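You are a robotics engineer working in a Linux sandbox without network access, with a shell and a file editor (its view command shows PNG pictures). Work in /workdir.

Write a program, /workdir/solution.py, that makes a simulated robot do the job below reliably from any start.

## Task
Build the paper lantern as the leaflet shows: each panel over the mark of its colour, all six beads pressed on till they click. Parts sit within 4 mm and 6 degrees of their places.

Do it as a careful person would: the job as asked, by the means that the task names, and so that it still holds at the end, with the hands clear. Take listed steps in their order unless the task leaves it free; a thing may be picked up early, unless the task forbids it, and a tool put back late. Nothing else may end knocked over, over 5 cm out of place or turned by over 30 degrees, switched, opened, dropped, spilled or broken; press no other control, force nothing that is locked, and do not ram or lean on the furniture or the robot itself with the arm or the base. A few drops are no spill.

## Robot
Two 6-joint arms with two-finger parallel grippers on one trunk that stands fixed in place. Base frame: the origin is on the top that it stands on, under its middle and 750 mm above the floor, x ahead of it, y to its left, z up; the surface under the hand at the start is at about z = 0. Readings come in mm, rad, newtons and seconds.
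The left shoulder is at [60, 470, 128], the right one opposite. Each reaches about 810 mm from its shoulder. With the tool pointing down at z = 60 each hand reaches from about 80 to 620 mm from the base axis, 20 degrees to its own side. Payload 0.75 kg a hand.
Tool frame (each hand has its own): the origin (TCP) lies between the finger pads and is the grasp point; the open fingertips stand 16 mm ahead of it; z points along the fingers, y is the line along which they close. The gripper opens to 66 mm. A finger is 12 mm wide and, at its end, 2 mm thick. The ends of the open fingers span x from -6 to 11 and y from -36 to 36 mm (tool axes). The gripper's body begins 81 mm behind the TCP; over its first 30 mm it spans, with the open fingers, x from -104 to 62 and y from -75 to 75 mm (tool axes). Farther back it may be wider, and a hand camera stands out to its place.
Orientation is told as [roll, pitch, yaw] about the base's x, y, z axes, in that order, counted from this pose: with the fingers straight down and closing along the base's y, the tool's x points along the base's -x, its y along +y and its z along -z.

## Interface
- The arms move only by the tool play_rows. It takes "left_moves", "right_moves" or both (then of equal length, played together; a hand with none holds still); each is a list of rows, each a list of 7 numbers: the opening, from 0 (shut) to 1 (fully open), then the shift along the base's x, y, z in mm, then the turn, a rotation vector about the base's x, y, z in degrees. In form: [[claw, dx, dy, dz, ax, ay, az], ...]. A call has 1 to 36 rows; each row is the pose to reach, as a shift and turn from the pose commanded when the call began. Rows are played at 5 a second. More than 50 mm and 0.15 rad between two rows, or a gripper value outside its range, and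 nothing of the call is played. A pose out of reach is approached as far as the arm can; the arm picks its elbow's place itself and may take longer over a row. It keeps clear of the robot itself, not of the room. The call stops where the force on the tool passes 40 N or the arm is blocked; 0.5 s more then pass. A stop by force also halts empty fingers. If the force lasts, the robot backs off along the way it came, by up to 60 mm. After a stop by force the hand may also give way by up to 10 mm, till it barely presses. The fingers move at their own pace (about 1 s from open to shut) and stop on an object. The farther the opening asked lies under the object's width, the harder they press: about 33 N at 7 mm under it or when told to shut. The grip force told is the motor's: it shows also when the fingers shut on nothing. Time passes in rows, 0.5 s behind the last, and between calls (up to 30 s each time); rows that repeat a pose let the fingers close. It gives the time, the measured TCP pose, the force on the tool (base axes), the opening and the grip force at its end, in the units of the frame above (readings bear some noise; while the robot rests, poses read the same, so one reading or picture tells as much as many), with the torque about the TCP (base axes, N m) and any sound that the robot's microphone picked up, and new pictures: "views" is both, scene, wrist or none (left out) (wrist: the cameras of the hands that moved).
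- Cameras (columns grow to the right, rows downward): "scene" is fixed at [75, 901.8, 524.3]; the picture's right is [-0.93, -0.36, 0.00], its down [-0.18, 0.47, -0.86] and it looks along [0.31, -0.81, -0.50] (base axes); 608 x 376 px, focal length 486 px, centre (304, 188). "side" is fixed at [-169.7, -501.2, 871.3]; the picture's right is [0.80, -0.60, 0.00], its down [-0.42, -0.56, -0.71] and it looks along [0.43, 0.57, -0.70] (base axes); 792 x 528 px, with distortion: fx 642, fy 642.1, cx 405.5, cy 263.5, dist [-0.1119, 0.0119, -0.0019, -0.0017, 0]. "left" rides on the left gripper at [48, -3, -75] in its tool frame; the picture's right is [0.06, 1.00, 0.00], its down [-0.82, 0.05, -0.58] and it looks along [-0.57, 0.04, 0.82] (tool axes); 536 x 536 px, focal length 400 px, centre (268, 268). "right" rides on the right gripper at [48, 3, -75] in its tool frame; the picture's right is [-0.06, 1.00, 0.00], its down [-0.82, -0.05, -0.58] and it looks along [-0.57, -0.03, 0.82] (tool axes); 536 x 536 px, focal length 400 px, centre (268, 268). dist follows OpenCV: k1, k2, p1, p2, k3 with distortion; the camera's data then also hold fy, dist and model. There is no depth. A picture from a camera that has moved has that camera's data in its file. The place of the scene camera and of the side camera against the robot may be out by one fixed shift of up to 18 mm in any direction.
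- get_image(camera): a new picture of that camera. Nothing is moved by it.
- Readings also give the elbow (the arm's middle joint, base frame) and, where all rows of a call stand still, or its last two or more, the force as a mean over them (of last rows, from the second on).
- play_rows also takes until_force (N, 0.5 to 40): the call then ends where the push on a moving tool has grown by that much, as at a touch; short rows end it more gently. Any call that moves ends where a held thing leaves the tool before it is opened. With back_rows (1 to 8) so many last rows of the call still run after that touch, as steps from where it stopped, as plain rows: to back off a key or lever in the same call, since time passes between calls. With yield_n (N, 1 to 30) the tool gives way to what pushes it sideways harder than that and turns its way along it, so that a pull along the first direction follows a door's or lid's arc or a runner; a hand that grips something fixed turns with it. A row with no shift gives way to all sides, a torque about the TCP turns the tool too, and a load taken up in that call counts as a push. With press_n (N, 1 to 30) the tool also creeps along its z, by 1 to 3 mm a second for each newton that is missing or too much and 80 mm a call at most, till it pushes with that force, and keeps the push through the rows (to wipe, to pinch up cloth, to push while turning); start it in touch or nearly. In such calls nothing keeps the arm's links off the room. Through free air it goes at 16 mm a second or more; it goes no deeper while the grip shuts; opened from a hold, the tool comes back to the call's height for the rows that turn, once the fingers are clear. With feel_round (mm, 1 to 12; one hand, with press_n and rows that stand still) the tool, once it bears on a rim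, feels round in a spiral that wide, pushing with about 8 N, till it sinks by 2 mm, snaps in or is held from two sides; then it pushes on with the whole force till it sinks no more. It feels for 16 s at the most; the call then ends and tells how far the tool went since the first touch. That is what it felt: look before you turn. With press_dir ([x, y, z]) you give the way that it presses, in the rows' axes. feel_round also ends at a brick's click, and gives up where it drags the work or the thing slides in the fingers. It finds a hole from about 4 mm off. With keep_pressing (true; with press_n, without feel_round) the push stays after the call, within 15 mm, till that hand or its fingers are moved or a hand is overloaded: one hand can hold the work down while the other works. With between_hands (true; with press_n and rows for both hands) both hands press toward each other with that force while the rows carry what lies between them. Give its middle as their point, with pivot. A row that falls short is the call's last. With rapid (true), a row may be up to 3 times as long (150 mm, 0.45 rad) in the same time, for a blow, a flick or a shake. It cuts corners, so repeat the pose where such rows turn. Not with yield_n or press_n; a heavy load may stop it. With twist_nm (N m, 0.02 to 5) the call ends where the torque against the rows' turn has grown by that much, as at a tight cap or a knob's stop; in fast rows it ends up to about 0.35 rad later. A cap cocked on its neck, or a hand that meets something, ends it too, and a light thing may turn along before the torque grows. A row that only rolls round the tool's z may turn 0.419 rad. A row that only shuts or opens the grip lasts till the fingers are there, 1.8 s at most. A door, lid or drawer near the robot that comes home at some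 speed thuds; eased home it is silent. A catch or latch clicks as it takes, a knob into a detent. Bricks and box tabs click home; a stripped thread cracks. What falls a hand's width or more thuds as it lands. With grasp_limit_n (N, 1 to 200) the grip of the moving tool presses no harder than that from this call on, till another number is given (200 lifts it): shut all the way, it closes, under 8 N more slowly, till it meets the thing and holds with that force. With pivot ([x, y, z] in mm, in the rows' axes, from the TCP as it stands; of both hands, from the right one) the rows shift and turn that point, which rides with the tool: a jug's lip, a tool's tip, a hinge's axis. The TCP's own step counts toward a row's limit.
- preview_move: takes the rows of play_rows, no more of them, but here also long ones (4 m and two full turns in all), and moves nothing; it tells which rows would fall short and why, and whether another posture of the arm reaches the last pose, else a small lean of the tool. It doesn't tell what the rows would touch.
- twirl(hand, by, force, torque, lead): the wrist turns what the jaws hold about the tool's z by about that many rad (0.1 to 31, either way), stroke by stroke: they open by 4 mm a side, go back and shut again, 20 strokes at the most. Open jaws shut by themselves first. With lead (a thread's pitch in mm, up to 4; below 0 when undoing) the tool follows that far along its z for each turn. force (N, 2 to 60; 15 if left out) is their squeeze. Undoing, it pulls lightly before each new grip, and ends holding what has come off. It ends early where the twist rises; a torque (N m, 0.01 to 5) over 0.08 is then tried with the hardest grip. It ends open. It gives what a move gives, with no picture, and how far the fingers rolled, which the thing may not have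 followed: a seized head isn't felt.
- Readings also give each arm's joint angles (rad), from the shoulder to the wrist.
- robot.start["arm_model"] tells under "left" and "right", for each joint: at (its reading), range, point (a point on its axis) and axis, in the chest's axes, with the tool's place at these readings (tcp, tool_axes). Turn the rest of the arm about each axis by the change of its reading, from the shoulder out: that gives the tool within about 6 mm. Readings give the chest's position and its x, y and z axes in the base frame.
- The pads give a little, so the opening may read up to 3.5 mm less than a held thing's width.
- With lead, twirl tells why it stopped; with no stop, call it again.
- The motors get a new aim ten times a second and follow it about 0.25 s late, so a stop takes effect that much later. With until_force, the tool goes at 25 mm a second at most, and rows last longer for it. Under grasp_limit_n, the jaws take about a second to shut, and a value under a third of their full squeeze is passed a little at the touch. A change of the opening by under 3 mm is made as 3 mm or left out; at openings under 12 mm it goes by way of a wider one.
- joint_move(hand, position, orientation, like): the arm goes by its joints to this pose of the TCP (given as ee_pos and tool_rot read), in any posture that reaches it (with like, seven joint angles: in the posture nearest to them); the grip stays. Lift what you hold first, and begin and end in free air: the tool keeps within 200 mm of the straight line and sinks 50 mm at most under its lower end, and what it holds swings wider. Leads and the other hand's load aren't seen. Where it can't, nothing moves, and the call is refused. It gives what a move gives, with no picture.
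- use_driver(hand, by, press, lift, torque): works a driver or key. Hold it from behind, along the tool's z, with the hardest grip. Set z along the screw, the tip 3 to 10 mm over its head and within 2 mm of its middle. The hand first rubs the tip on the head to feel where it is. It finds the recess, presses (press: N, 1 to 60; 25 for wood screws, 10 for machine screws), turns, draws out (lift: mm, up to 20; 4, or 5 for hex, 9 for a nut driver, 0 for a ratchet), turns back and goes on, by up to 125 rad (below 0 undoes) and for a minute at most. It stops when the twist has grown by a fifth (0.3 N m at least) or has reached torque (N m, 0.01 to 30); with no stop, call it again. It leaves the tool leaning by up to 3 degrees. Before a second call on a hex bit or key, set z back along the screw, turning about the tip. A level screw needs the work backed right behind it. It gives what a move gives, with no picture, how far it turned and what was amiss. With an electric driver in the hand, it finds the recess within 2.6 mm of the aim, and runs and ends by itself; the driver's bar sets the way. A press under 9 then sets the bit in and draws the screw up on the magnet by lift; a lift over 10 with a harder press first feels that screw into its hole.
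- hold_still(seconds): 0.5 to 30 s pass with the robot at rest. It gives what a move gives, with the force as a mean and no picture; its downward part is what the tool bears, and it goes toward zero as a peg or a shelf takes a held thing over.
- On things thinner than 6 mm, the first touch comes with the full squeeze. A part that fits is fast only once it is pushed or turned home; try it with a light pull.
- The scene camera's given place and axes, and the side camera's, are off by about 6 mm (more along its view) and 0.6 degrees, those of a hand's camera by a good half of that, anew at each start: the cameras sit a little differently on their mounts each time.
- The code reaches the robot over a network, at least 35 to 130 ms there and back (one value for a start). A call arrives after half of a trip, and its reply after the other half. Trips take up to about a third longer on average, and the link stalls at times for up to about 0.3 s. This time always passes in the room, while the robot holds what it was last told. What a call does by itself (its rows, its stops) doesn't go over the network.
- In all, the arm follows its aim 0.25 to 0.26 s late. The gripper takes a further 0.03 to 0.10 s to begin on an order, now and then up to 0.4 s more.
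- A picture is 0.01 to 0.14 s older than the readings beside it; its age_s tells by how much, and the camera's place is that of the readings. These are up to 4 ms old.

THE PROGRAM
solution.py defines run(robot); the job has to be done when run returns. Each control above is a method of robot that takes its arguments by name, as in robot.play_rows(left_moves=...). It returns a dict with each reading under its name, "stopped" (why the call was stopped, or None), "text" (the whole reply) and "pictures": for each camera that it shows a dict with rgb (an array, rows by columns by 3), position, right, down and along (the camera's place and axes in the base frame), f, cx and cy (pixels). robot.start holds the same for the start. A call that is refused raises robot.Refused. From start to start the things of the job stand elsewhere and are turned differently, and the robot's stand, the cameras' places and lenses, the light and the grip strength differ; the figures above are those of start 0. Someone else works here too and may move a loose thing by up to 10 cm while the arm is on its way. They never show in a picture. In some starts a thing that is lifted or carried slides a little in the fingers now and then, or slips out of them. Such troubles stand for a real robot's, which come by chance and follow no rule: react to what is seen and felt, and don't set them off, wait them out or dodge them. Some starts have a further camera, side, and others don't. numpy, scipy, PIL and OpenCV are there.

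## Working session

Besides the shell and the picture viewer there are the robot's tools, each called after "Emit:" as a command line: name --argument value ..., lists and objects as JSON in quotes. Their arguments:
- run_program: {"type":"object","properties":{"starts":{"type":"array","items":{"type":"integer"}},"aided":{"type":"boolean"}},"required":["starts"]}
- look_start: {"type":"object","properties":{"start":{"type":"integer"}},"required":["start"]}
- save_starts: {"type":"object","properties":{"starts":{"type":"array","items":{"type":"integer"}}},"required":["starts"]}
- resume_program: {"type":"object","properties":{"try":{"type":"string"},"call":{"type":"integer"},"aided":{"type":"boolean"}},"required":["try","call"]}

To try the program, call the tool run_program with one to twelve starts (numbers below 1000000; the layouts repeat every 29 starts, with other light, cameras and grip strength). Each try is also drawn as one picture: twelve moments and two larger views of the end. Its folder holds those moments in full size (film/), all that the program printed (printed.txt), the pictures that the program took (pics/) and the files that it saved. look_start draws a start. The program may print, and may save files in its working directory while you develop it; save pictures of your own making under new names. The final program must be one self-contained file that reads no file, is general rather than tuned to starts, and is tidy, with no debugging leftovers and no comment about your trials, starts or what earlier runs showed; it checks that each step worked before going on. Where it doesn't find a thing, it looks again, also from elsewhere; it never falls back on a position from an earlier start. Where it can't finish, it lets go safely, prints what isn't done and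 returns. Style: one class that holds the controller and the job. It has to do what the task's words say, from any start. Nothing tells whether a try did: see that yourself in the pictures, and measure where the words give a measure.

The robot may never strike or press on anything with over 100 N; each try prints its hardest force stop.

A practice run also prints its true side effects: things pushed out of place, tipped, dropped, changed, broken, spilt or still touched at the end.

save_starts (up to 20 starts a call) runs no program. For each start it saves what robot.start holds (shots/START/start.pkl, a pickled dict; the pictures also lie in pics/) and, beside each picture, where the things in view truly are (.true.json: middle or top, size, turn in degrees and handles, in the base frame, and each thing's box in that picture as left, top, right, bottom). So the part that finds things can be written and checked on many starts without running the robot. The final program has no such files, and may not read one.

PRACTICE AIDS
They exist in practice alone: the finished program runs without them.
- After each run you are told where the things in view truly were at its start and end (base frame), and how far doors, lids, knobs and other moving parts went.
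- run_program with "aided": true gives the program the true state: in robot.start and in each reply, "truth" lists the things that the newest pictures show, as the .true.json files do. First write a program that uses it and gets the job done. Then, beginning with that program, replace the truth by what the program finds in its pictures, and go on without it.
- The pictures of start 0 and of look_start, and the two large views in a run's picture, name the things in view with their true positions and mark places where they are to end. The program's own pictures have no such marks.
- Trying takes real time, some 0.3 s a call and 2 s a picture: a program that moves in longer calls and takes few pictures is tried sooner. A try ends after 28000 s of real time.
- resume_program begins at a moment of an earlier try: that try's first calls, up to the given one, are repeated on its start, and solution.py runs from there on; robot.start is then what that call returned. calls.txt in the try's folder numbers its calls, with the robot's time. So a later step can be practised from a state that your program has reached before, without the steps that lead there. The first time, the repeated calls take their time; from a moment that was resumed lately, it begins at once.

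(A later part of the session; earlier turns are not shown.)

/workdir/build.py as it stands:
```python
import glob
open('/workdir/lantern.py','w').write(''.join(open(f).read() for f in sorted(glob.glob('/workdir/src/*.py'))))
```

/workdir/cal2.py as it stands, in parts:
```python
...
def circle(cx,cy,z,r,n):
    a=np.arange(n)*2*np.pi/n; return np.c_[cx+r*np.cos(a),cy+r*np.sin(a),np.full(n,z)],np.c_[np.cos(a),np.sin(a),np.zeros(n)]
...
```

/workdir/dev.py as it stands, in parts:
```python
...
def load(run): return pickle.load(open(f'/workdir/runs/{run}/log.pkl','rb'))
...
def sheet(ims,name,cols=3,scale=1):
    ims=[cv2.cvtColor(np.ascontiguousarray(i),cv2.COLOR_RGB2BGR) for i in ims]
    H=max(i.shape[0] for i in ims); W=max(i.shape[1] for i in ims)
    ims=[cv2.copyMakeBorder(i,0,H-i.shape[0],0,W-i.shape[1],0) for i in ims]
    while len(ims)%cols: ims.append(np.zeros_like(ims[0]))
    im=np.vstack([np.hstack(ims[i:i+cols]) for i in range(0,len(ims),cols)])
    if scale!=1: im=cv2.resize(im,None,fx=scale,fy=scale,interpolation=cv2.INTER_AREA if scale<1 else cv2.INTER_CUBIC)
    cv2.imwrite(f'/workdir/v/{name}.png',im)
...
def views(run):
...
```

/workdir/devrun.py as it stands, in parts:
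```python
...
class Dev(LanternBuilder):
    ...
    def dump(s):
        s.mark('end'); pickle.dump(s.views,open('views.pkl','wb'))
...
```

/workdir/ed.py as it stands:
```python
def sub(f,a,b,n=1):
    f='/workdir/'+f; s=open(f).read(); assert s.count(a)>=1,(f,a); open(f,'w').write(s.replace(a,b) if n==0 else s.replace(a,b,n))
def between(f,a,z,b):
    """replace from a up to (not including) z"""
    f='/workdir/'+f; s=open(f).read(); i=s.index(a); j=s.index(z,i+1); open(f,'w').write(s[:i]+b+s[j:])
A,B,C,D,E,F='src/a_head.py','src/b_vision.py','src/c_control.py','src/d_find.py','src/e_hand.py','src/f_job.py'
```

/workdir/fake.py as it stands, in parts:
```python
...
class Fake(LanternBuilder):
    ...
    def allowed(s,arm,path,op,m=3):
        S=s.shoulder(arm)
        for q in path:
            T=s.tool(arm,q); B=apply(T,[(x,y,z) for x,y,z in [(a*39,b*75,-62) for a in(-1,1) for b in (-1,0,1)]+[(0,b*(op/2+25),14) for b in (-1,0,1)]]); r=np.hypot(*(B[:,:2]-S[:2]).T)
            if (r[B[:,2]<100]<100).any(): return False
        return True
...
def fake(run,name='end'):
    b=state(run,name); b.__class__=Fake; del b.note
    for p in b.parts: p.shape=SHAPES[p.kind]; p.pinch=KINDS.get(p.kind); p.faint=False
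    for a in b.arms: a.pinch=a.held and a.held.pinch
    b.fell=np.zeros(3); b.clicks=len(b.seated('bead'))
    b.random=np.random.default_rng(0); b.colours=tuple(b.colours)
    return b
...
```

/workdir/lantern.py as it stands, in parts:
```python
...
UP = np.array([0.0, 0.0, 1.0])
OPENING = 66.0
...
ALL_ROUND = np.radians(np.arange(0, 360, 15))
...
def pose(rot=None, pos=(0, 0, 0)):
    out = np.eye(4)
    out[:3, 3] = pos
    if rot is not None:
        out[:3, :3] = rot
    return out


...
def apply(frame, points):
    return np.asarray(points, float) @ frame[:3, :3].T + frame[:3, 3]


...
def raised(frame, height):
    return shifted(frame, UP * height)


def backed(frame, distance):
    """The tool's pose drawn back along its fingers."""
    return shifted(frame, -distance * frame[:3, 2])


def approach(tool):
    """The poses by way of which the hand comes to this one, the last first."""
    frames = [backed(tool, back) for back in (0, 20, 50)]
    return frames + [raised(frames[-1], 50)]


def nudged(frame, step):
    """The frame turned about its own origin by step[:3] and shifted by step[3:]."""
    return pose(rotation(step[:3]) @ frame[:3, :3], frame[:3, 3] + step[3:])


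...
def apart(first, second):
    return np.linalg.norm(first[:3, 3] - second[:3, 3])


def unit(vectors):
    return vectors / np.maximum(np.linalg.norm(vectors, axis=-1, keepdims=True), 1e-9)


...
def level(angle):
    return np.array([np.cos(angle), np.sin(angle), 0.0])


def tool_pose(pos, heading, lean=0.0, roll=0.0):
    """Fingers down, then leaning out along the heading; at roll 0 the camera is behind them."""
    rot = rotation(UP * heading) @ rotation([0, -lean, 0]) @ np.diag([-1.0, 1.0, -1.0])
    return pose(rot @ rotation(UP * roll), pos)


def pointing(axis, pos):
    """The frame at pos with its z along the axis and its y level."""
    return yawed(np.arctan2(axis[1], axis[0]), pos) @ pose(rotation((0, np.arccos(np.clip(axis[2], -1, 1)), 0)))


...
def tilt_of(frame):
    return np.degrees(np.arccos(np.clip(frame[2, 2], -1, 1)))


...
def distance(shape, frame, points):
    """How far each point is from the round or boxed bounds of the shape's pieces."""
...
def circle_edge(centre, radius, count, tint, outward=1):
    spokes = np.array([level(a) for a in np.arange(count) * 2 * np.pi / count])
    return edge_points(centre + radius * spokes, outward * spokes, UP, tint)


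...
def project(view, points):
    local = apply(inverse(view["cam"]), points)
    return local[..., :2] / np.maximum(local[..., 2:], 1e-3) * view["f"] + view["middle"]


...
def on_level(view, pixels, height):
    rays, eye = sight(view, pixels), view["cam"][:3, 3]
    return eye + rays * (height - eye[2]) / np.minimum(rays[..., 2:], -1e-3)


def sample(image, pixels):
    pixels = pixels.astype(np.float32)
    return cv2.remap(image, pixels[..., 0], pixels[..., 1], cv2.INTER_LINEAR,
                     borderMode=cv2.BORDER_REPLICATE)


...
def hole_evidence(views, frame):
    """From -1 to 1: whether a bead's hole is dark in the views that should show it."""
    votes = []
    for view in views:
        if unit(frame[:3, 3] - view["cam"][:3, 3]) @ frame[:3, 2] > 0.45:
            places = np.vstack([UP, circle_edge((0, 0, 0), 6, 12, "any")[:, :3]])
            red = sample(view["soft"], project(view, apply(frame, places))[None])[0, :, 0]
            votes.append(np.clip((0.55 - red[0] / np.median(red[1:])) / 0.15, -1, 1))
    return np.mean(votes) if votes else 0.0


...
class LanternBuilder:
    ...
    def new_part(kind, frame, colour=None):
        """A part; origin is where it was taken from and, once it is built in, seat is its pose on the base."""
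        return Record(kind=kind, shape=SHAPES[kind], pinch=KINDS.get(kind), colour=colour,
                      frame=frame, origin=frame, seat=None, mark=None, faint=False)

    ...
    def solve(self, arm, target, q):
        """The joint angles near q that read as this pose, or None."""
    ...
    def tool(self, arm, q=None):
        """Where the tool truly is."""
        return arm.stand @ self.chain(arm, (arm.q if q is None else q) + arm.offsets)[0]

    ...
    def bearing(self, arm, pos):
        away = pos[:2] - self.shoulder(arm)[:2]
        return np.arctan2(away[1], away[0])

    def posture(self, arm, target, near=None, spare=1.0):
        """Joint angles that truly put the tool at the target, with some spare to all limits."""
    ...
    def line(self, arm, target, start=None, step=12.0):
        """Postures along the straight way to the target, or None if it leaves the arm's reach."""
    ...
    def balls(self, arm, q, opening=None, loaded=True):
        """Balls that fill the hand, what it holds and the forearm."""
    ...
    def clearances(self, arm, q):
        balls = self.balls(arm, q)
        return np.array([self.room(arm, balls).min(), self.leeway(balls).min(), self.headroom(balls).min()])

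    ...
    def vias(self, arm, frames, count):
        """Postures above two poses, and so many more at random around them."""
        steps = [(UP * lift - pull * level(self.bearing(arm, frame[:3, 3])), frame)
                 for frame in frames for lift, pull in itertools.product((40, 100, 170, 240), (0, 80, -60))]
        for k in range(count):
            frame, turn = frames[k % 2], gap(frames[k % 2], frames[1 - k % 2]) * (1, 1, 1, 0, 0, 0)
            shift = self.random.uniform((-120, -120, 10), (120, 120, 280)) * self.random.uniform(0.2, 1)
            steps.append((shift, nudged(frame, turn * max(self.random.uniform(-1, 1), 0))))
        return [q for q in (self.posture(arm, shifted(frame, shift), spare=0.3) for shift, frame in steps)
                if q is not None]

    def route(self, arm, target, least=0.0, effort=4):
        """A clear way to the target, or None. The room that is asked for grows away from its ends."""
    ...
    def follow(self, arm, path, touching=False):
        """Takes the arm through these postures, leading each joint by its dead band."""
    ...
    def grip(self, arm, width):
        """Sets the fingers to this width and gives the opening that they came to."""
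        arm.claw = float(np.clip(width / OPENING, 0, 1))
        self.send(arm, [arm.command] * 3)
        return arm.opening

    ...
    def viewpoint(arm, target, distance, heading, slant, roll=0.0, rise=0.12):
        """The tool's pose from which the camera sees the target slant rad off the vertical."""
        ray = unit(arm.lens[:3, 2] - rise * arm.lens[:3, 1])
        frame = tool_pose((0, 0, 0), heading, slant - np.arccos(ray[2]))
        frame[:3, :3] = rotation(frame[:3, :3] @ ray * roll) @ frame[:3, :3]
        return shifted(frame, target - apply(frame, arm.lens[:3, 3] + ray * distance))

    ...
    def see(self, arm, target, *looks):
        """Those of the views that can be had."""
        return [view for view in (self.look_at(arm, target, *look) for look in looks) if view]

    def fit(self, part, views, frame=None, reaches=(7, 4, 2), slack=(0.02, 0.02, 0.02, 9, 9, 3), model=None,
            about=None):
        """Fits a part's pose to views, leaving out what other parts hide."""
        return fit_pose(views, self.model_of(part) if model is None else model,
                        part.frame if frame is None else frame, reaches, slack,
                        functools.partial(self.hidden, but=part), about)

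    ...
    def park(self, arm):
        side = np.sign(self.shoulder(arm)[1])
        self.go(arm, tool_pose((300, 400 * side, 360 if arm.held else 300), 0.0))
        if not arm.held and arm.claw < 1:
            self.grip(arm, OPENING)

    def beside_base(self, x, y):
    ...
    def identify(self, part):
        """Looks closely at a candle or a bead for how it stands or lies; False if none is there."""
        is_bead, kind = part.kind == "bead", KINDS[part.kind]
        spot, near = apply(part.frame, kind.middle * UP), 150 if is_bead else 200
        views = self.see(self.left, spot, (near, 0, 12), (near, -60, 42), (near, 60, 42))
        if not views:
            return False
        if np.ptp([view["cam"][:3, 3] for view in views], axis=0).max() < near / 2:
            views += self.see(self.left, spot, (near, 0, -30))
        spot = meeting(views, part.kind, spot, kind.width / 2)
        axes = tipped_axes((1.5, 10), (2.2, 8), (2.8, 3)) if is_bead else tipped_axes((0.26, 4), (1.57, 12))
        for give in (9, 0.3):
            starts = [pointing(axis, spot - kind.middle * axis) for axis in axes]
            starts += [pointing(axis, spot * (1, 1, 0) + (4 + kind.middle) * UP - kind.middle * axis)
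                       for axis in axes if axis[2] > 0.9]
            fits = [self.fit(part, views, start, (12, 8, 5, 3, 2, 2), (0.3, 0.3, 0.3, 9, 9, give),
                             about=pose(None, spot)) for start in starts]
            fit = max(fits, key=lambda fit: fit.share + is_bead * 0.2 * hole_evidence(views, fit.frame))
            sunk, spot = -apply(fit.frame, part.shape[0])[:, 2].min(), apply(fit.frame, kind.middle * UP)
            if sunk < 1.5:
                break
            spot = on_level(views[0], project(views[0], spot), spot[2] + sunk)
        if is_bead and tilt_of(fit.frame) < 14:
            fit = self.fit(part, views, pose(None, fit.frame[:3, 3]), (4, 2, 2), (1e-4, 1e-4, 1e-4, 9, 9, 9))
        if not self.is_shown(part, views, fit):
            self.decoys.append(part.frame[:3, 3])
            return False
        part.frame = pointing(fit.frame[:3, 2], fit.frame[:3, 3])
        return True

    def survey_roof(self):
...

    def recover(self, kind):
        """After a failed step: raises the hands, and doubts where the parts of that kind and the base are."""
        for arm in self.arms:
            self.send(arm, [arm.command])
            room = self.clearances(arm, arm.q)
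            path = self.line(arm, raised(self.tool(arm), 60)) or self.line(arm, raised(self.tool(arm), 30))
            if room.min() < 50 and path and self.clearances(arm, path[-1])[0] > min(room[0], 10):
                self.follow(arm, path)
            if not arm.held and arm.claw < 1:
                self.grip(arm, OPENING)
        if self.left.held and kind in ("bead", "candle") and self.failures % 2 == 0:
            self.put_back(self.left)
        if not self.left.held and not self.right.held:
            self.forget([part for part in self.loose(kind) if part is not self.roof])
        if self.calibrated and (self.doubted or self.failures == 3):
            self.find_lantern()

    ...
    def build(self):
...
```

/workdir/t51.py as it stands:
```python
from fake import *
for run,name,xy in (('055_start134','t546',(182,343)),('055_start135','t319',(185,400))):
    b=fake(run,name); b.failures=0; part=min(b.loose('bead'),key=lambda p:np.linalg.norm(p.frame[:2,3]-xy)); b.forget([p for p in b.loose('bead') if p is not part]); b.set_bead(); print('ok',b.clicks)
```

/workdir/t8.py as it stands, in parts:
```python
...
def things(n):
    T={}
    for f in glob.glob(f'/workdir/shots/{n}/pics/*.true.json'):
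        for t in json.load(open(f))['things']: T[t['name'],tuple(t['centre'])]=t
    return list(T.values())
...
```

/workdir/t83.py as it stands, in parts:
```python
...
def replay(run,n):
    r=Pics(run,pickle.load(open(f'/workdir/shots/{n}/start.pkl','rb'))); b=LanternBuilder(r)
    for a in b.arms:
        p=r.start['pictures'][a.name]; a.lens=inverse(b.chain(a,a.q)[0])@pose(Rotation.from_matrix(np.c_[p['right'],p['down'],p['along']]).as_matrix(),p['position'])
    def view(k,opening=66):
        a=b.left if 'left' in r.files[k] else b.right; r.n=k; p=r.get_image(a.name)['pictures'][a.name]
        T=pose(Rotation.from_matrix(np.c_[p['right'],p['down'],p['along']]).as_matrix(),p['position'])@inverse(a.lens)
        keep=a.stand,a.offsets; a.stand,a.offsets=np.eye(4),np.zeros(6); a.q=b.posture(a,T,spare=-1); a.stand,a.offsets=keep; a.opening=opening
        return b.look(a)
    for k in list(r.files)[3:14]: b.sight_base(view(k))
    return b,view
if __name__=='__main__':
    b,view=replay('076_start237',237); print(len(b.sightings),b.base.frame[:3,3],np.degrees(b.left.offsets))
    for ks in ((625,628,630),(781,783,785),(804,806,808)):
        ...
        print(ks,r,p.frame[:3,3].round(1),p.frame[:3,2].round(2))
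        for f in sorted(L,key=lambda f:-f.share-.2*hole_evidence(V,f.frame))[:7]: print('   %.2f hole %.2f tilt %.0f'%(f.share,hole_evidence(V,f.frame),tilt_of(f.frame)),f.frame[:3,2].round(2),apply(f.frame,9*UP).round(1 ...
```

```bash
cd /workdir && cat > t84.py <<'EOF'
from t83 import *
b,view=replay('076_start237',237); ims=[]
for ks in ((625,628,630),(781,783,785)):
    V=[view(k,27) for k in ks]; b.see=lambda *a: list(V); p=b.new_part('bead',pose(None,(315,350,8))); b.identify(p)
    for v in V:
        u=project(v,apply(p.frame,9*UP)).round().astype(int); im=cv2.resize(v['soft'][u[1]-40:u[1]+40,u[0]-40:u[0]+40].astype('u1'),None,fx=5,fy=5,interpolation=cv2.INTER_CUBIC)
        for q in project(v,apply(p.frame,np.vstack([UP,circle_edge((0,0,0),6,12,'any')[:,:3]]))): cv2.circle(im,tuple(((q-u+40+.5)*5).astype(int).tolist()),2,(0,255,255),-1)
        ims.append(im)
sheet(ims,'a',3)
EOF
OMP_NUM_THREADS=1 timeout 500 python3 t84.py
```

```text
(no output)
```

View /workdir/v/a.png

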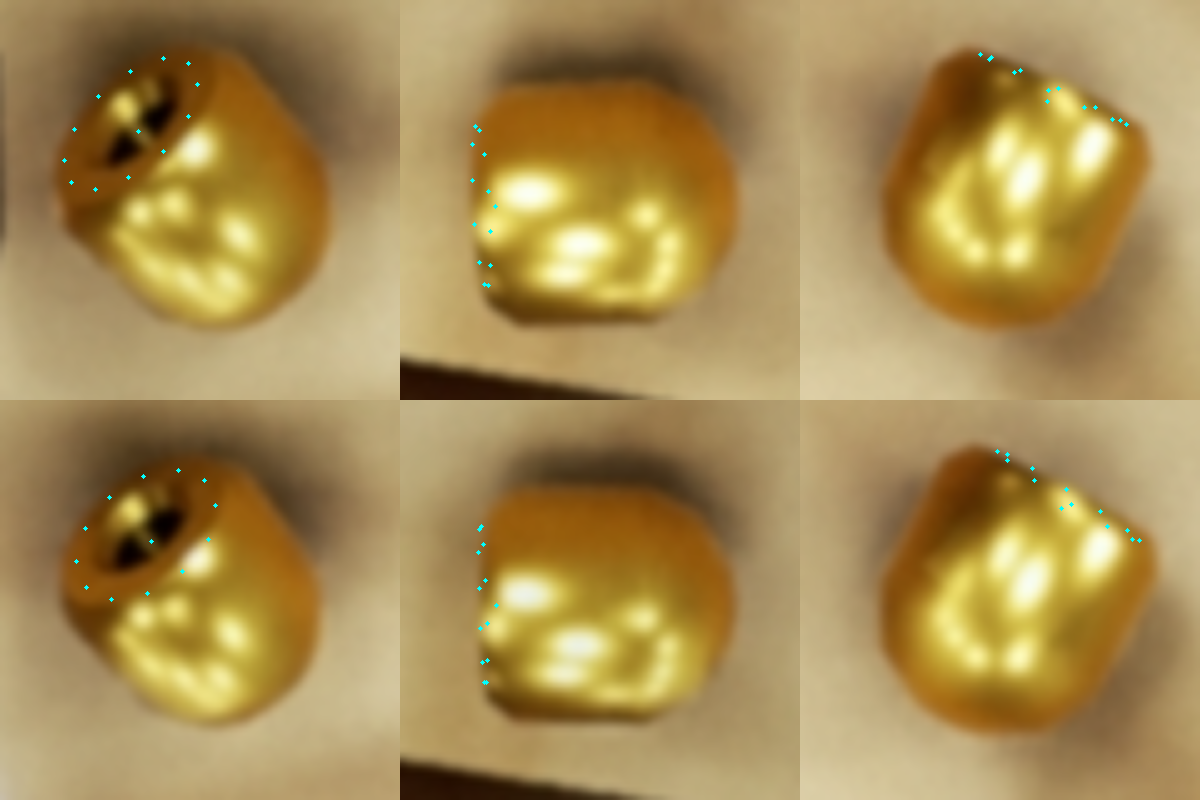

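```bash
cd /workdir && cat > t85.py <<'EOF'
from t83 import *
out=[]
for d in sorted(glob.glob('runs/076_*')):
    run=d[5:]; n=int(run.split('start')[1]); b,view=replay(run,n%29); F=b.robot.files; K=[k for k in F if 'left' in F[k] and k]
    def tgt(k):
        j=json.load(open(F[k][:-3]+'json')); r=unit(np.array(j['along'])-.12*np.array(j['down'])); return np.array(j['position']),r
    i=0
    while i<len(K)-3:
        R=[tgt(k) for k in K[i:i+3]]; A_=sum(np.eye(3)-np.outer(r,r) for p,r in R)
        if max(p[2] for p,r in R)<200 and np.linalg.eigvalsh(A_)[0]>.15:
            X=np.linalg.solve(A_,sum((np.eye(3)-np.outer(r,r))@p for p,r in R))
            if max(np.linalg.norm(np.cross(X-p,r)) for p,r in R)<12 and X[2]<45 and np.mean([np.linalg.norm(X-p) for p,r in R])<185:
                V=[view(k,40) for k in K[i:i+3]]; rays=[(v['cam'][:3,3],unit(v['cam'][:3,2]-.12*v['cam'][:3,1])) for v in V]
                X=np.linalg.solve(sum(np.eye(3)-np.outer(r,r) for p,r in rays),sum((np.eye(3)-np.outer(r,r))@p for p,r in rays))
                b.see=lambda *a: list(V); p=b.new_part('bead',pose(None,X-9*UP)); fit=b.fit; L=[]
                def spy(*a,**k): f=fit(*a,**k); L.append(f); return f
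                b.fit=spy; ok=b.identify(p); del b.fit
                if ok:
                    W=[]
                    for v in V:
                        u=project(v,apply(p.frame,9*UP)).round().astype(int).clip(60,470); W.append(dict(cam=v['cam'],f=v['f'],middle=v['middle']-u+60,soft=v['soft'][u[1]-60:u[1]+60,u[0]-60:u[0]+60].copy()))
                    out.append((n,K[i],W,[(f.frame,f.share) for f in L],p.frame))
                i+=2
        i+=1
    print(run,len(out),flush=True); pickle.dump(out,open('ident.pkl','wb'))
EOF
OMP_NUM_THREADS=1 timeout 570 python3 t85.py; cat o3.txt | grep -v rearranged | cut -c1-140
```

```text
076_start233 4
076_start234 10
076_start237 20
076_start241 26
076_start243 33
076_start245 41
076_start246 46
076_start247 52
076_start248 56
076_start254 61
076_start256 66
076_start258 72
== layout 0
```

```bash
cd /workdir && cat o3.txt | cut -c1-140; ps aux | grep t82 | head -3; cat > t86.py <<'EOF'
from dev import *
from lantern import *
D=pickle.load(open('ident.pkl','rb'))
def ratio(views,frame,how):
    r=[]
    for view in views:
        if unit(frame[:3,3]-view["cam"][:3,3])@frame[:3,2]>0.45:
            places=np.vstack([UP,circle_edge((0,0,1),how[0],8,'any')[:,:3],circle_edge((0,0,0),6,12,"any")[:,:3]])
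            red=sample(view["soft"],project(view,apply(frame,places))[None])[0,:,0]
            r.append(np.sort(red[:9])[how[1]]/np.median(red[9:]))
    return r
for how in ((0,0),(1.5,1),(2,1),(2,2),(1.5,0)):
    good,bad,M=[],[],[]
    for n,k,W,L,F in D:
        for f,s in L:
            a=f[:3,2]@F[:3,2]
            if a>.98 and apart(f,F)<1.5: good+=ratio(W,f,how)
            elif a<.7 and s>.3: bad+=ratio(W,f,how)
        sc=lambda f,s: s+.2*np.mean([np.clip((.55-r)/.15,-1,1) for r in ratio(W,f,how)] or [0])
        M.append(max(sc(f,s) for f,s in L if f[:3,2]@F[:3,2]>.9)-max(sc(f,s) for f,s in L if f[:3,2]@F[:3,2]<.7))
    print(how,len(good),np.percentile(good,[50,90,100]),len(bad),np.percentile(bad,[0,2,10,50]),np.sort(M)[:8])
print(np.round([tilt_of(d[4]) for d in D]))
EOF
python3 t86.py
```

```text
== layout 0
rearranged bead 86 -> 0 cpu 3
rearranged bead 154 -> 90 cpu 102
rearranged bead 90 -> 0 cpu 3
agent     2898  0.0  0.0   4320  2700 ?        S    09:02   0:00 grep t82
(0, 0) 8 [0.43 0.79 1.01] 1251 [0.55 0.8  0.96 1.26] [-0.2   0.02  0.04  0.1   0.11  0.12  0.13  0.16]
(1.5, 1) 8 [0.1  0.41 1.05] 1251 [0.48 0.72 0.86 1.03] [-0.2   0.02  0.11  0.12  0.13  0.13  0.16  0.16]
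(2, 1) 8 [0.09 0.43 1.05] 1251 [0.49 0.72 0.85 1.01] [-0.2   0.02  0.11  0.12  0.12  0.13  0.14  0.16]
(2, 2) 8 [0.11 0.52 1.08] 1251 [0.53 0.78 0.9  1.05] [-0.2   0.02  0.11  0.12  0.13  0.15  0.16  0.16]
(1.5, 0) 8 [0.06 0.36 1.01] 1251 [0.47 0.67 0.8  0.99] [-0.2   0.02  0.11  0.12  0.12  0.12  0.13  0.15]
[  0.   0.   0.   0.   0.   0.   0.   0.   0.  85.   0.   0.   0.  88.   0.  92.   0.  66.  89.   0.   0.   0.   0.   0.   0.   0.   0.   0.   0.   0.  24.   0.   0.
   0.   0.   0.   0.   0.   0.  90. 135.   0.   0.   0.   0.   0.   0.   0.   0.   0.   0.   0.   0.   0.   0.   0.   0.   0.   0.   0.   0.   0.   0.   0.   0.   0.
   0.   0.   0.   0.   0.   0.]
```

```bash
cd /workdir && cat >> t86.py <<'EOF'
ims=[]; how=(1.5,0)
for n,k,W,L,F in D:
    if round(tilt_of(F)) in (66,24,135):
        print(n,k,round(tilt_of(F)))
        for f,s in sorted(L,key=lambda t:-t[1])[:5]: print('   %.2f tilt %.0f'%(s,tilt_of(f)),f[:3,2],np.round(ratio(W,f,how),2),apply(f,9*UP).round(1))
        for v in W:
            im=cv2.resize(v['soft'].astype('u1'),None,fx=3,fy=3,interpolation=cv2.INTER_CUBIC)
            for q in project(v,apply(F,np.vstack([UP,circle_edge((0,0,0),6,12,'any')[:,:3]]))): cv2.circle(im,tuple(((q+.5)*3).astype(int).tolist()),1,(0,255,255),-1)
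            ims.append(im)
sheet(ims,'a',3)
EOF
python3 t86.py | tail -18
```

```text
237 850 66
   0.55 tilt 7 [-0.11 -0.04  0.99] [] [431.6 554.9   7.2]
   0.53 tilt 6 [-0.1  -0.05  0.99] [] [431.6 554.9   7.2]
   0.52 tilt 173 [ 0.07  0.1  -0.99] [0.88 1.07 1.04] [431.7 555.1   4.4]
   0.52 tilt 172 [ 0.14 -0.03 -0.99] [0.92 1.1  1.11] [432.  554.6   4.5]
   0.52 tilt 175 [ 0.05 -0.06 -1.  ] [0.93 1.11 1.04] [431.7 554.5   4.4]
243 456 24
   0.56 tilt 24 [0.16 0.38 0.91] [] [315.1 552.5  10.7]
   0.54 tilt 25 [0.17 0.38 0.91] [] [315.1 552.5  10.8]
   0.52 tilt 155 [-0.15 -0.39 -0.91] [0.9  0.99] [314.6 551.7   8.4]
   0.44 tilt 86 [-0.29 -0.95  0.07] [] [314.5 551.9   8.9]
   0.44 tilt 146 [-0.15 -0.53 -0.83] [0.95 1.02] [314.6 551.1   8.7]
245 557 135
   0.28 tilt 160 [-0.03 -0.33 -0.94] [0.99 0.85 1.04] [301.9 363.   22.8]
   0.26 tilt 135 [ 0.18  0.69 -0.7 ] [0.06 1.01] [302.  364.   25.1]
   0.25 tilt 160 [ 0.13 -0.32 -0.94] [1.   0.82 1.08] [301.6 363.4  23.5]
   0.24 tilt 128 [-0.47 -0.64 -0.61] [0.47 0.96 0.94] [300.8 362.7  23. ]
   0.24 tilt 72 [-0.02  0.95  0.31] [] [302.2 363.9  23.5]
```

View /workdir/v/a.png

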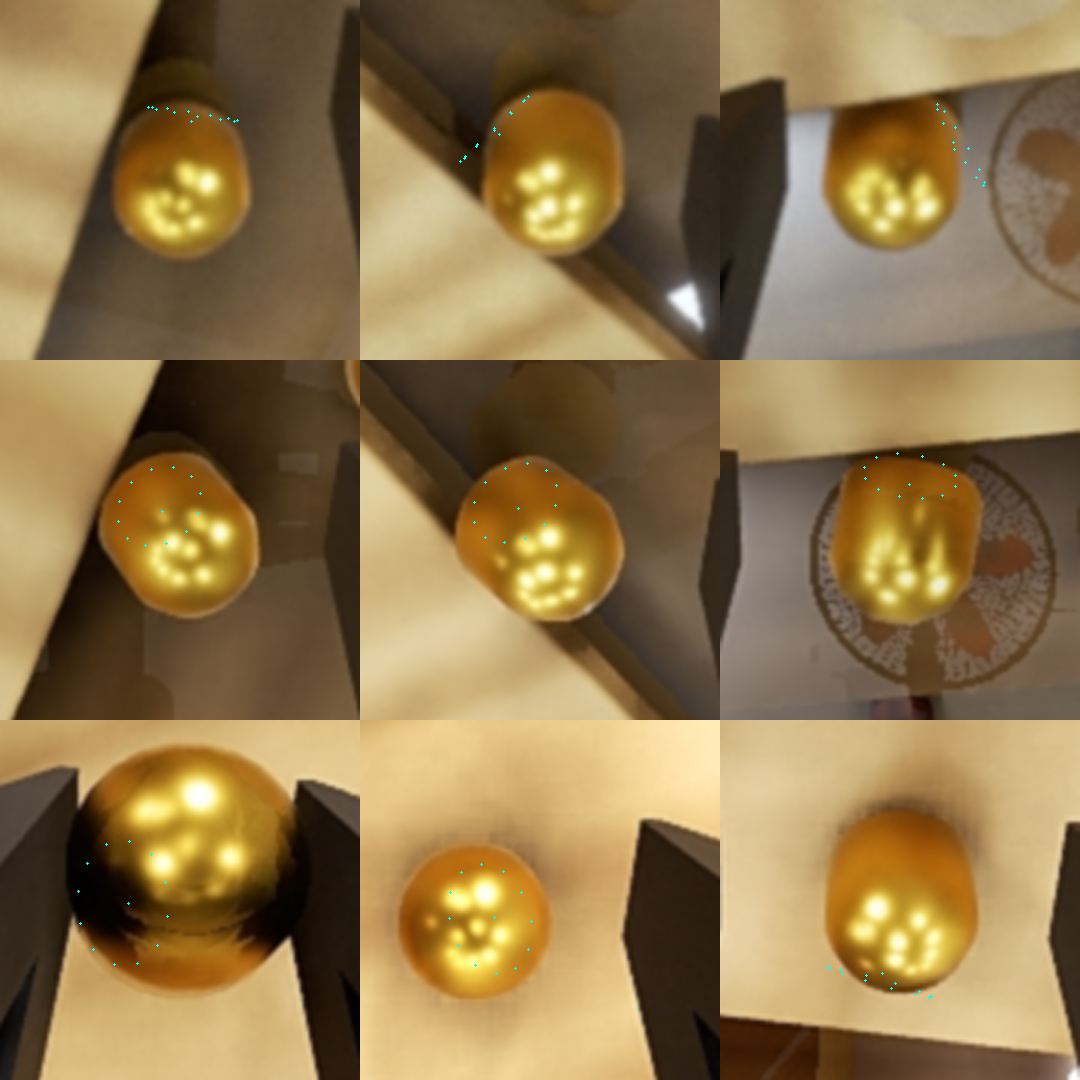

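```bash
cd /workdir && python3 - <<'EOF'
from ed import *
sub(B,'''            places = np.vstack([UP, circle_edge((0, 0, 0), 6, 12, "any")[:, :3]])
            red = sample(view["soft"], project(view, apply(frame, places))[None])[0, :, 0]
            votes.append(np.clip((0.55 - red[0] / np.median(red[1:])) / 0.15, -1, 1))
''','''            rings = [[radius * level(turn) + height * UP for turn in ALL_ROUND] for radius, height in ((1.5, 1), (6, 0))]
            hole, rim = sample(view["soft"], project(view, apply(frame, rings)))[..., 0]
            votes.append(np.clip((0.53 - hole.min() / np.median(rim)) / 0.15, -1, 1))
''')
EOF
python3 build.py; awk 'length>120' lantern.py; cat > t87.py <<'EOF'
from t83 import *
b,view=replay('076_start237',237)
for ks,at in (((625,628,630),(315,350,8)),((850,852,854),(431,555,0))):
    ks=[k for k in b.robot.files if k>=ks[0]][:3]
    V=[view(k,27) for k in ks]; b.see=lambda *a: list(V); p=b.new_part('bead',pose(None,at))
    fit=b.fit; L=[]
    def spy(*a,**k): f=fit(*a,**k); f.give=a[4][5]; L.append(f); return f
    b.fit=spy; r=b.identify(p); del b.fit
    print(ks,r,p.frame[:3,3].round(1),p.frame[:3,2].round(2))
    for g in (9,.3):
      for f in sorted([f for f in L if f.give==g],key=lambda f:-f.share-.2*hole_evidence(V,f.frame))[:4]: print('  ',g,'%.2f hole %.2f tilt %.0f'%(f.share,hole_evidence(V,f.frame),tilt_of(f.frame)),f.frame[:3,2].round(2),apply(f.frame,9*UP).round(1))
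EOF
python3 t87.py; grep -h "identify bead" runs/07[25]_*/dbg.txt | awk '{print $NF}' | sort -n | uniq -c | tr '\n' ' '
```

```text
            rings = [[radius * level(turn) + height * UP for turn in ALL_ROUND] for radius, height in ((1.5, 1), (6, 0))]
[625, 628, 630] True [311.8 350.1  16.1] [ 0.96  0.27 -0.04]
   9 0.56 hole 1.00 tilt 92 [ 0.96  0.27 -0.04] [320.4 352.5  15.7]
   9 0.53 hole 1.00 tilt 93 [ 0.96  0.28 -0.05] [320.4 352.6  15.8]
   9 0.47 hole 1.00 tilt 102 [ 0.96  0.17 -0.2 ] [320.4 352.6  15.9]
   9 0.29 hole 0.56 tilt 116 [ 0.85  0.27 -0.45] [320.4 352.9  15.5]
[850, 852, 854] True [422.  552.9   5.6] [0.9  0.19 0.4 ]
   9 0.54 hole 0.00 tilt 7 [-0.1  -0.07  0.99] [431.7 555.    7.2]
   9 0.52 hole 0.00 tilt 6 [-0.11 -0.02  0.99] [431.7 554.9   7.2]
   9 0.37 hole 0.00 tilt 67 [0.92 0.12 0.38] [430.6 554.8   8.2]
   9 0.52 hole -1.00 tilt 173 [ 0.13 -0.01 -0.99] [432.1 554.9   4.5]
   0.3 0.34 hole 0.00 tilt 67 [0.9  0.19 0.4 ] [430.1 554.6   9.2]
   0.3 0.34 hole 0.00 tilt 11 [-0.15 -0.11  0.98] [430.6 554.6   9.5]
   0.3 0.31 hole 0.00 tilt 69 [0.78 0.51 0.37] [430.2 554.1   9.3]
   0.3 0.30 hole 0.00 tilt 70 [-0.94 -0.05  0.35] [428.  554.6   9.7]
    102 0       2 81       2 82       1 83       2 84       3 85       1 86       1 91 
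```

```bash
cd /workdir && cat > e60.py <<'EOF'
from ed import *
sub(B,'''            rings = [[radius * level(turn) + height * UP for turn in ALL_ROUND] for radius, height in ((1.5, 1), (6, 0))]
''','''            rings = [[radius * level(turn) + z * UP for turn in ALL_ROUND] for radius, z in ((1.5, 1), (6, 0))]
''')
between(D,'''        for give in (9, 0.3):
''','''        if is_bead and tilt_of(fit.frame) < 14:''','''
        def sunk(fit):
            return max(-apply(fit.frame, part.shape[0])[:, 2].min(), 0)

        fits = []
        for give in (9, 0.3):
            starts = [pointing(axis, spot - kind.middle * axis) for axis in axes]
            starts += [pointing(axis, spot * (1, 1, 0) + (4 + kind.middle) * UP - kind.middle * axis)
                       for axis in axes if axis[2] > 0.9]
            fits += [self.fit(part, views, start, (12, 8, 5, 3, 2, 2), (0.3, 0.3, 0.3, 9, 9, give),
                              about=pose(None, spot)) for start in starts]
            fit = max(fits, key=lambda fit: fit.share + is_bead * hole_evidence(views, fit.frame) / 5 - sunk(fit) / 30)
            if sunk(fit) < 1.5:
                break
            spot = apply(fit.frame, kind.middle * UP)
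            spot = on_level(views[0], project(views[0], spot), spot[2] + sunk(fit))
''')
sub(D,'''        part.frame = pointing(fit.frame[:3, 2], fit.frame[:3, 3])
        return True
''','''        part.frame = raised(pointing(fit.frame[:3, 2], fit.frame[:3, 3]), max(sunk(fit) - 1.5, 0))
        return True
''')
EOF
python3 e60.py; python3 build.py; awk 'length>120' lantern.py; cp ident.pkl ident0.pkl; OMP_NUM_THREADS=1 timeout 570 python3 t85.py | tail -1; python3 - <<'EOF'
from dev import *
from lantern import *
A={(d[0],d[1]):d[4] for d in pickle.load(open('ident0.pkl','rb'))}; B={(d[0],d[1]):d[4] for d in pickle.load(open('ident.pkl','rb'))}
for k in sorted({*A,*B}):
    if k not in A or k not in B or apart(A[k],B[k])>.3: print(k,[(D[k][:3,3].round(1),round(tilt_of(D[k]))) if k in D else None for D in (A,B)])
EOF
grep -v rearranged o3.txt | cut -c1-140
```

```text
076_start258 72
(233, 773) [(array([235.5, 560.4,  -0. ]), 0), (array([235.7, 560.1,  -0.6]), 0)]
(237, 618) [(array([312.4, 349.2,  14.6]), 88), (array([311.8, 351. ,  17.4]), 101)]
(237, 742) [(array([335.2, 568.9,  -1.1]), 0), (array([335.3, 568.8,  -1.5]), 0)]
(237, 850) [(array([421.7, 553.2,   5.7]), 66), (array([431.7, 554.9,  -1.5]), 0)]
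(243, 541) [(array([283.1, 572.3,  -0.9]), 0), (array([283.1, 572.3,  -1.2]), 0)]
(246, 527) [(array([312. , 548.2,  -1.1]), 0), (array([312.1, 548.1,  -1.5]), 0)]
(247, 516) [(array([390.8, 569.1,  -1.1]), 0), (array([390.8, 569.2,  -1.5]), 0)]
(248, 630) [(array([365.2, 561.3,  -1.7]), 0), (array([364.9, 561.3,  -1.5]), 0)]
== layout 0
The lantern is built.
cpu 189
== layout 1
The lantern is built.
cpu 92
== layout 3
```

```bash
cd /workdir; pkill -f t82.py; (OMP_NUM_THREADS=1 python3 -u t82.py 3 6 7 8 9 10 11 12 13 14 15 16 > o3.txt 2>&1 &) ; OMP_NUM_THREADS=1 python3 -u t82.py 17 18 19 21 22 23 24 25 26 27 28 > o4.txt 2>&1; while pgrep -f t82.py >/dev/null; do sleep 5; done; grep -hv rearranged o3.txt o4.txt | cut -c1-140
```

```text
Still running in the background as job /tmp/bash_jobs.1000/88839cfb9ac8 (pid 3112).
```

```bash
cd /workdir; grep -hv "rearranged\|^cpu" o3.txt o4.txt | sed 's/np.float64//' | cut -c1-140 | uniq -c
```

```text
      1 == layout 3
      1 LOW slide ((4.5), 'tip:bead') None close_on<take<take
      1 The lantern is built.
      1 == layout 6
      1 LOW slide ((4.4), 'panel') None close_on<take<take
      1 The lantern is built.
      1 == layout 7
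      1 LOW slide ((4.3), 'panel') None close_on<take<take
      1 The lantern is built.
      1 == layout 8
      1 The lantern is built.
      1 == layout 9
      1 LOW slide ((1.4), 'roof*') bead take<take<rearrange
      1 The lantern is built.
      1 == layout 10
      1 The lantern is built.
      1 == layout 11
      1 LOW slide ((4.5), 'panel') None close_on<take<take
      1 The lantern is built.
      1 == layout 12
      1 LOW slide ((4.9), 'panel') None close_on<take<take
      1 The lantern is built.
      1 == layout 13
      1 The lantern is built.
      1 == layout 14
      1 The lantern is built.
      1 == layout 15
      1 LOW slide ((4.9), 'panel') None close_on<take<take
      1 The lantern is built.
      1 == layout 16
      1 The lantern is built.
      1 == layout 17
      1 The lantern is built.
      1 == layout 18
      1 only 0 views
      1 The lantern is built.
      1 == layout 19
      1 LOW slide ((4.1), 'panel') None close_on<take<take
      1 The lantern is built.
      1 == layout 21
      1 LOW slide ((4.9), 'panel') None close_on<take<take
      1 The lantern is built.
      1 == layout 22
      1 The lantern is built.
      1 == layout 23
      1 The lantern is built.
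      1 == layout 24
      1 The lantern is built.
      1 == layout 25
      1 LOW slide ((4.8), 'panel') None close_on<take<take
      1 The lantern is built.
      1 == layout 26
      1 LOW slide ((4.4), 'panel') None close_on<take<take
      1 The lantern is built.
      1 == layout 27
      1 The lantern is built.
      1 == layout 28
      1 The lantern is built.
```

```bash
cd /workdir && python3 - <<'EOF'
from ed import *
between(A,'def approach(tool):','def nudged(','''def approach(tool):
    """The poses by way of which the hand comes to this one and lifts what it grips there, the last first."""
    frames = [backed(tool, back) for back in (0, 20, 50)]
    return [raised(tool, 35), *frames, raised(frames[-1], 50)]


''')
EOF
python3 build.py; cat > t88.py <<'EOF'
import sys; n=int(sys.argv[1]); sys.argv=['x']
from t8 import *
class D2(Dry):
    def identify(s,part):
        a=s.left; c=s.clearances(a,a.q); q0=a.q
        k=len(s.see(a,apply(part.frame,9*UP),(150,0,12),(150,-60,42),(150,60,42)))
        if k<3:
            print(k,'views',part.kind,part.frame[:3,3].round(),'from',s.tool(a,q0)[:3,3].round(),c.round())
            pickle.dump({k:v for k,v in s.__dict__.items() if k not in('robot','troubles')},open('runs/072_start223/dry.pkl','wb')); sys.exit()
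        return True
st=pickle.load(open(f'/workdir/shots/{n}/start.pkl','rb')); b=D2(Record(start=st,Refused=KeyboardInterrupt)); b.things=things(n); b.n=n; b.build()
EOF
(OMP_NUM_THREADS=1 timeout 400 python3 -u t82.py 9 > o1.txt 2>&1 &); OMP_NUM_THREADS=1 timeout 500 python3 -u t88.py 18; sleep 60; cat o1.txt
```

```text
rearranged bead 125 -> 90 cpu 9
rearranged bead 90 -> 0 cpu 8
0 views bead [233. 352.   8.] from [251. 342.  65.] [ 15. 109.  16.]
== layout 9
LOW settle (np.float64(4.0), 'roof*') None close_on<take<take
LOW slide (np.float64(2.3), 'roof*') bead take<take<rearrange
LOW slide (np.float64(0.9), 'cup') bead set_down<rearrange<rearrange
rearranged bead 125 -> 90 cpu 7
rearranged bead 90 -> 0 cpu 12
rearranged bead 86 -> 0 cpu 5
The lantern is built.
cpu 151
```

```bash
cd /workdir && cat > t89.py <<'EOF'
from fake import *
b=fake('072_start223','dry'); a=b.left; T=b.tool(a); print(T[:3,3].round(),T[:3,2].round(2),T[:3,1].round(2),a.q,b.base.frame[:3,3], b.allowed(a,[a.q],27))
B=b.balls(a,a.q); print(sorted((round((distance(p.shape,p.frame,B[:,:3])-B[:,3]).min()),p.kind) for p in b.parts)[:5])
for name,F in [('up%d'%k,raised(T,k)) for k in (20,40,60,100,170)]+[('back%d'%k,backed(T,k)) for k in (20,40,60)]:
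    q=b.posture(a,F,spare=.3); print(name,q is not None and (b.clearances(a,q).round(),b.allowed(a,[q],27),q.round(2)))
V=b.viewpoint(a,np.array([233,352,17.]),150,b.bearing(a,np.array([233,352.])),np.radians(12)); q=b.posture(a,V); print(q,b.clearances(a,q),b.allowed(a,[q],27))
for e in (3,4): print(e,b.route(a,tool_pose((300,400,300),0.),0,e) is not None)
n=0
for further,share,flatter in itertools.product((1,1.25,1.6,.8),(1,.5,0),(0,15,-15,30,45,-40)):
    V=b.viewpoint(a,np.array([233,352,17.]),150*further,b.bearing(a,np.array([233,352.]))+np.radians(-60*share),np.radians(42+flatter)); q=b.posture(a,V); n+=q is not None and b.clearances(a,q).min()>16 and b.allowed(a,[q],27)
print(n)
EOF
python3 t89.py
```

```text
[251. 342.  65.] [-0.66  0.38 -0.64] [ 0.5   0.87 -0.  ] [0.56 0.34 1.95 0.03 1.73 0.03] [240. 178.   0.] True
[(15, 'post'), (17, 'roof'), (25, 'post'), (28, 'bead'), (44, 'base')]
up20 (array([ -3., 109.,  36.]), True, array([0.56, 0.3 , 1.93, 0.03, 1.79, 0.03]))
up40 (array([-14., 109.,  56.]), True, array([0.56, 0.26, 1.91, 0.03, 1.85, 0.03]))
up60 (array([ -0., 109.,  76.]), True, array([0.56, 0.23, 1.88, 0.03, 1.91, 0.04]))
up100 (array([ 22., 109., 116.]), True, array([0.56, 0.17, 1.82, 0.03, 2.03, 0.04]))
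up170 False
back20 (array([ 1., 95., 29.]), True, array([0.56, 0.35, 1.87, 0.03, 1.79, 0.03]))
back40 (array([-12.,  82.,  42.]), True, array([0.56, 0.37, 1.79, 0.03, 1.85, 0.03]))
back60 (array([-13.,  69.,  55.]), True, array([0.56, 0.39, 1.71, 0.03, 1.92, 0.03]))
[ 0.61 -0.17  2.32  0.    1.28  0.01] [ -0.84 185.65  33.3 ] True
3 False
4 True
19
```

```bash
cd /workdir && cat > e61.py <<'EOF'
from ed import *
sub(C,'''        """Postures above two poses, and so many more at random around them."""
''','''        """Postures above and beside two poses, and so many more at random around them."""
''')
sub(C,'''        for k in range(count):
            frame, turn = frames''','''        steps += [(10 * UP + 50 * level(turn), frame) for frame in frames for turn in ALL_ROUND[::4]]
        for k in range(count):
            frame, turn = frames''')
between(F,'''            room = self.clearances(arm, arm.q)
            path = self.line(arm, raised(self.tool(arm), 60))''','''            if not arm.held and arm.claw < 1:
                self.grip(arm, OPENING)
        if self.left.held and kind''','''            if self.clearances(arm, arm.q).min() < 50 and not self.rise(arm) and not arm.held:
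                self.park(arm)
''')
sub(F,'''    def recover(self, kind):''','''    def rise(self, arm):
        """Raises the hand straight up if that gives it room; False if not."""
        path = self.line(arm, raised(self.tool(arm), 60)) or self.line(arm, raised(self.tool(arm), 30)) or []
        rooms = [self.clearances(arm, q)[0] for q in [arm.q] + path]
        least = min(rooms[0], 10)
        return bool(path) and rooms[-1] > least and min(rooms) > least - 5 and self.follow(arm, path)

    def recover(self, kind):''')
EOF
python3 e61.py; python3 build.py; grep -n "def rise" -A 24 lantern.py; python3 t89.py | tail -4; (OMP_NUM_THREADS=1 timeout 400 python3 -u t82.py 18 > o1.txt 2>&1 &); OMP_NUM_THREADS=1 timeout 400 python3 t51.py | tail -4; sleep 150; cat o1.txt
```

```text
2084:    def rise(self, arm):
2085-        """Raises the hand straight up if that gives it room; False if not."""
2086-        path = self.line(arm, raised(self.tool(arm), 60)) or self.line(arm, raised(self.tool(arm), 30)) or []
2087-        rooms = [self.clearances(arm, q)[0] for q in [arm.q] + path]
2088-        least = min(rooms[0], 10)
2089-        return bool(path) and rooms[-1] > least and min(rooms) > least - 5 and self.follow(arm, path)
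2090-
2091-    def recover(self, kind):
2092-        """After a failed step: raises the hands, and doubts where the parts of that kind and the base are."""
2093-        for arm in self.arms:
2094-            self.send(arm, [arm.command])
2095-            if self.clearances(arm, arm.q).min() < 50 and not self.rise(arm) and not arm.held:
2096-                self.park(arm)
2097-            if not arm.held and arm.claw < 1:
2098-                self.grip(arm, OPENING)
2099-        if self.left.held and kind in ("bead", "candle") and self.failures % 2 == 0:
2100-            self.put_back(self.left)
2101-        if not self.left.held and not self.right.held:
2102-            self.forget([part for part in self.loose(kind) if part is not self.roof])
2103-        if self.calibrated and (self.doubted or self.failures == 3):
2104-            self.find_lantern()
2105-
2106-    def finish(self):
2107-        """Sets down what a hand still holds, clears the hands and tells what is not done."""
2108-        for arm in self.arms:
[ 0.61 -0.17  2.32  0.    1.28  0.01] [ -0.84 185.65  33.3 ] True
3 False
4 True
19
rearranged bead 86 -> 90 cpu 10
rearranged bead 90 -> 0 cpu 6
ok 1
ok 2
== layout 18
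rearranged bead 125 -> 90 cpu 8
rearranged bead 90 -> 0 cpu 9
only 0 views
rearranged bead 154 -> 90 cpu 11
rearranged bead 90 -> 0 cpu 4
rearranged bead 154 -> 90 cpu 8
rearranged bead 90 -> 0 cpu 3
```

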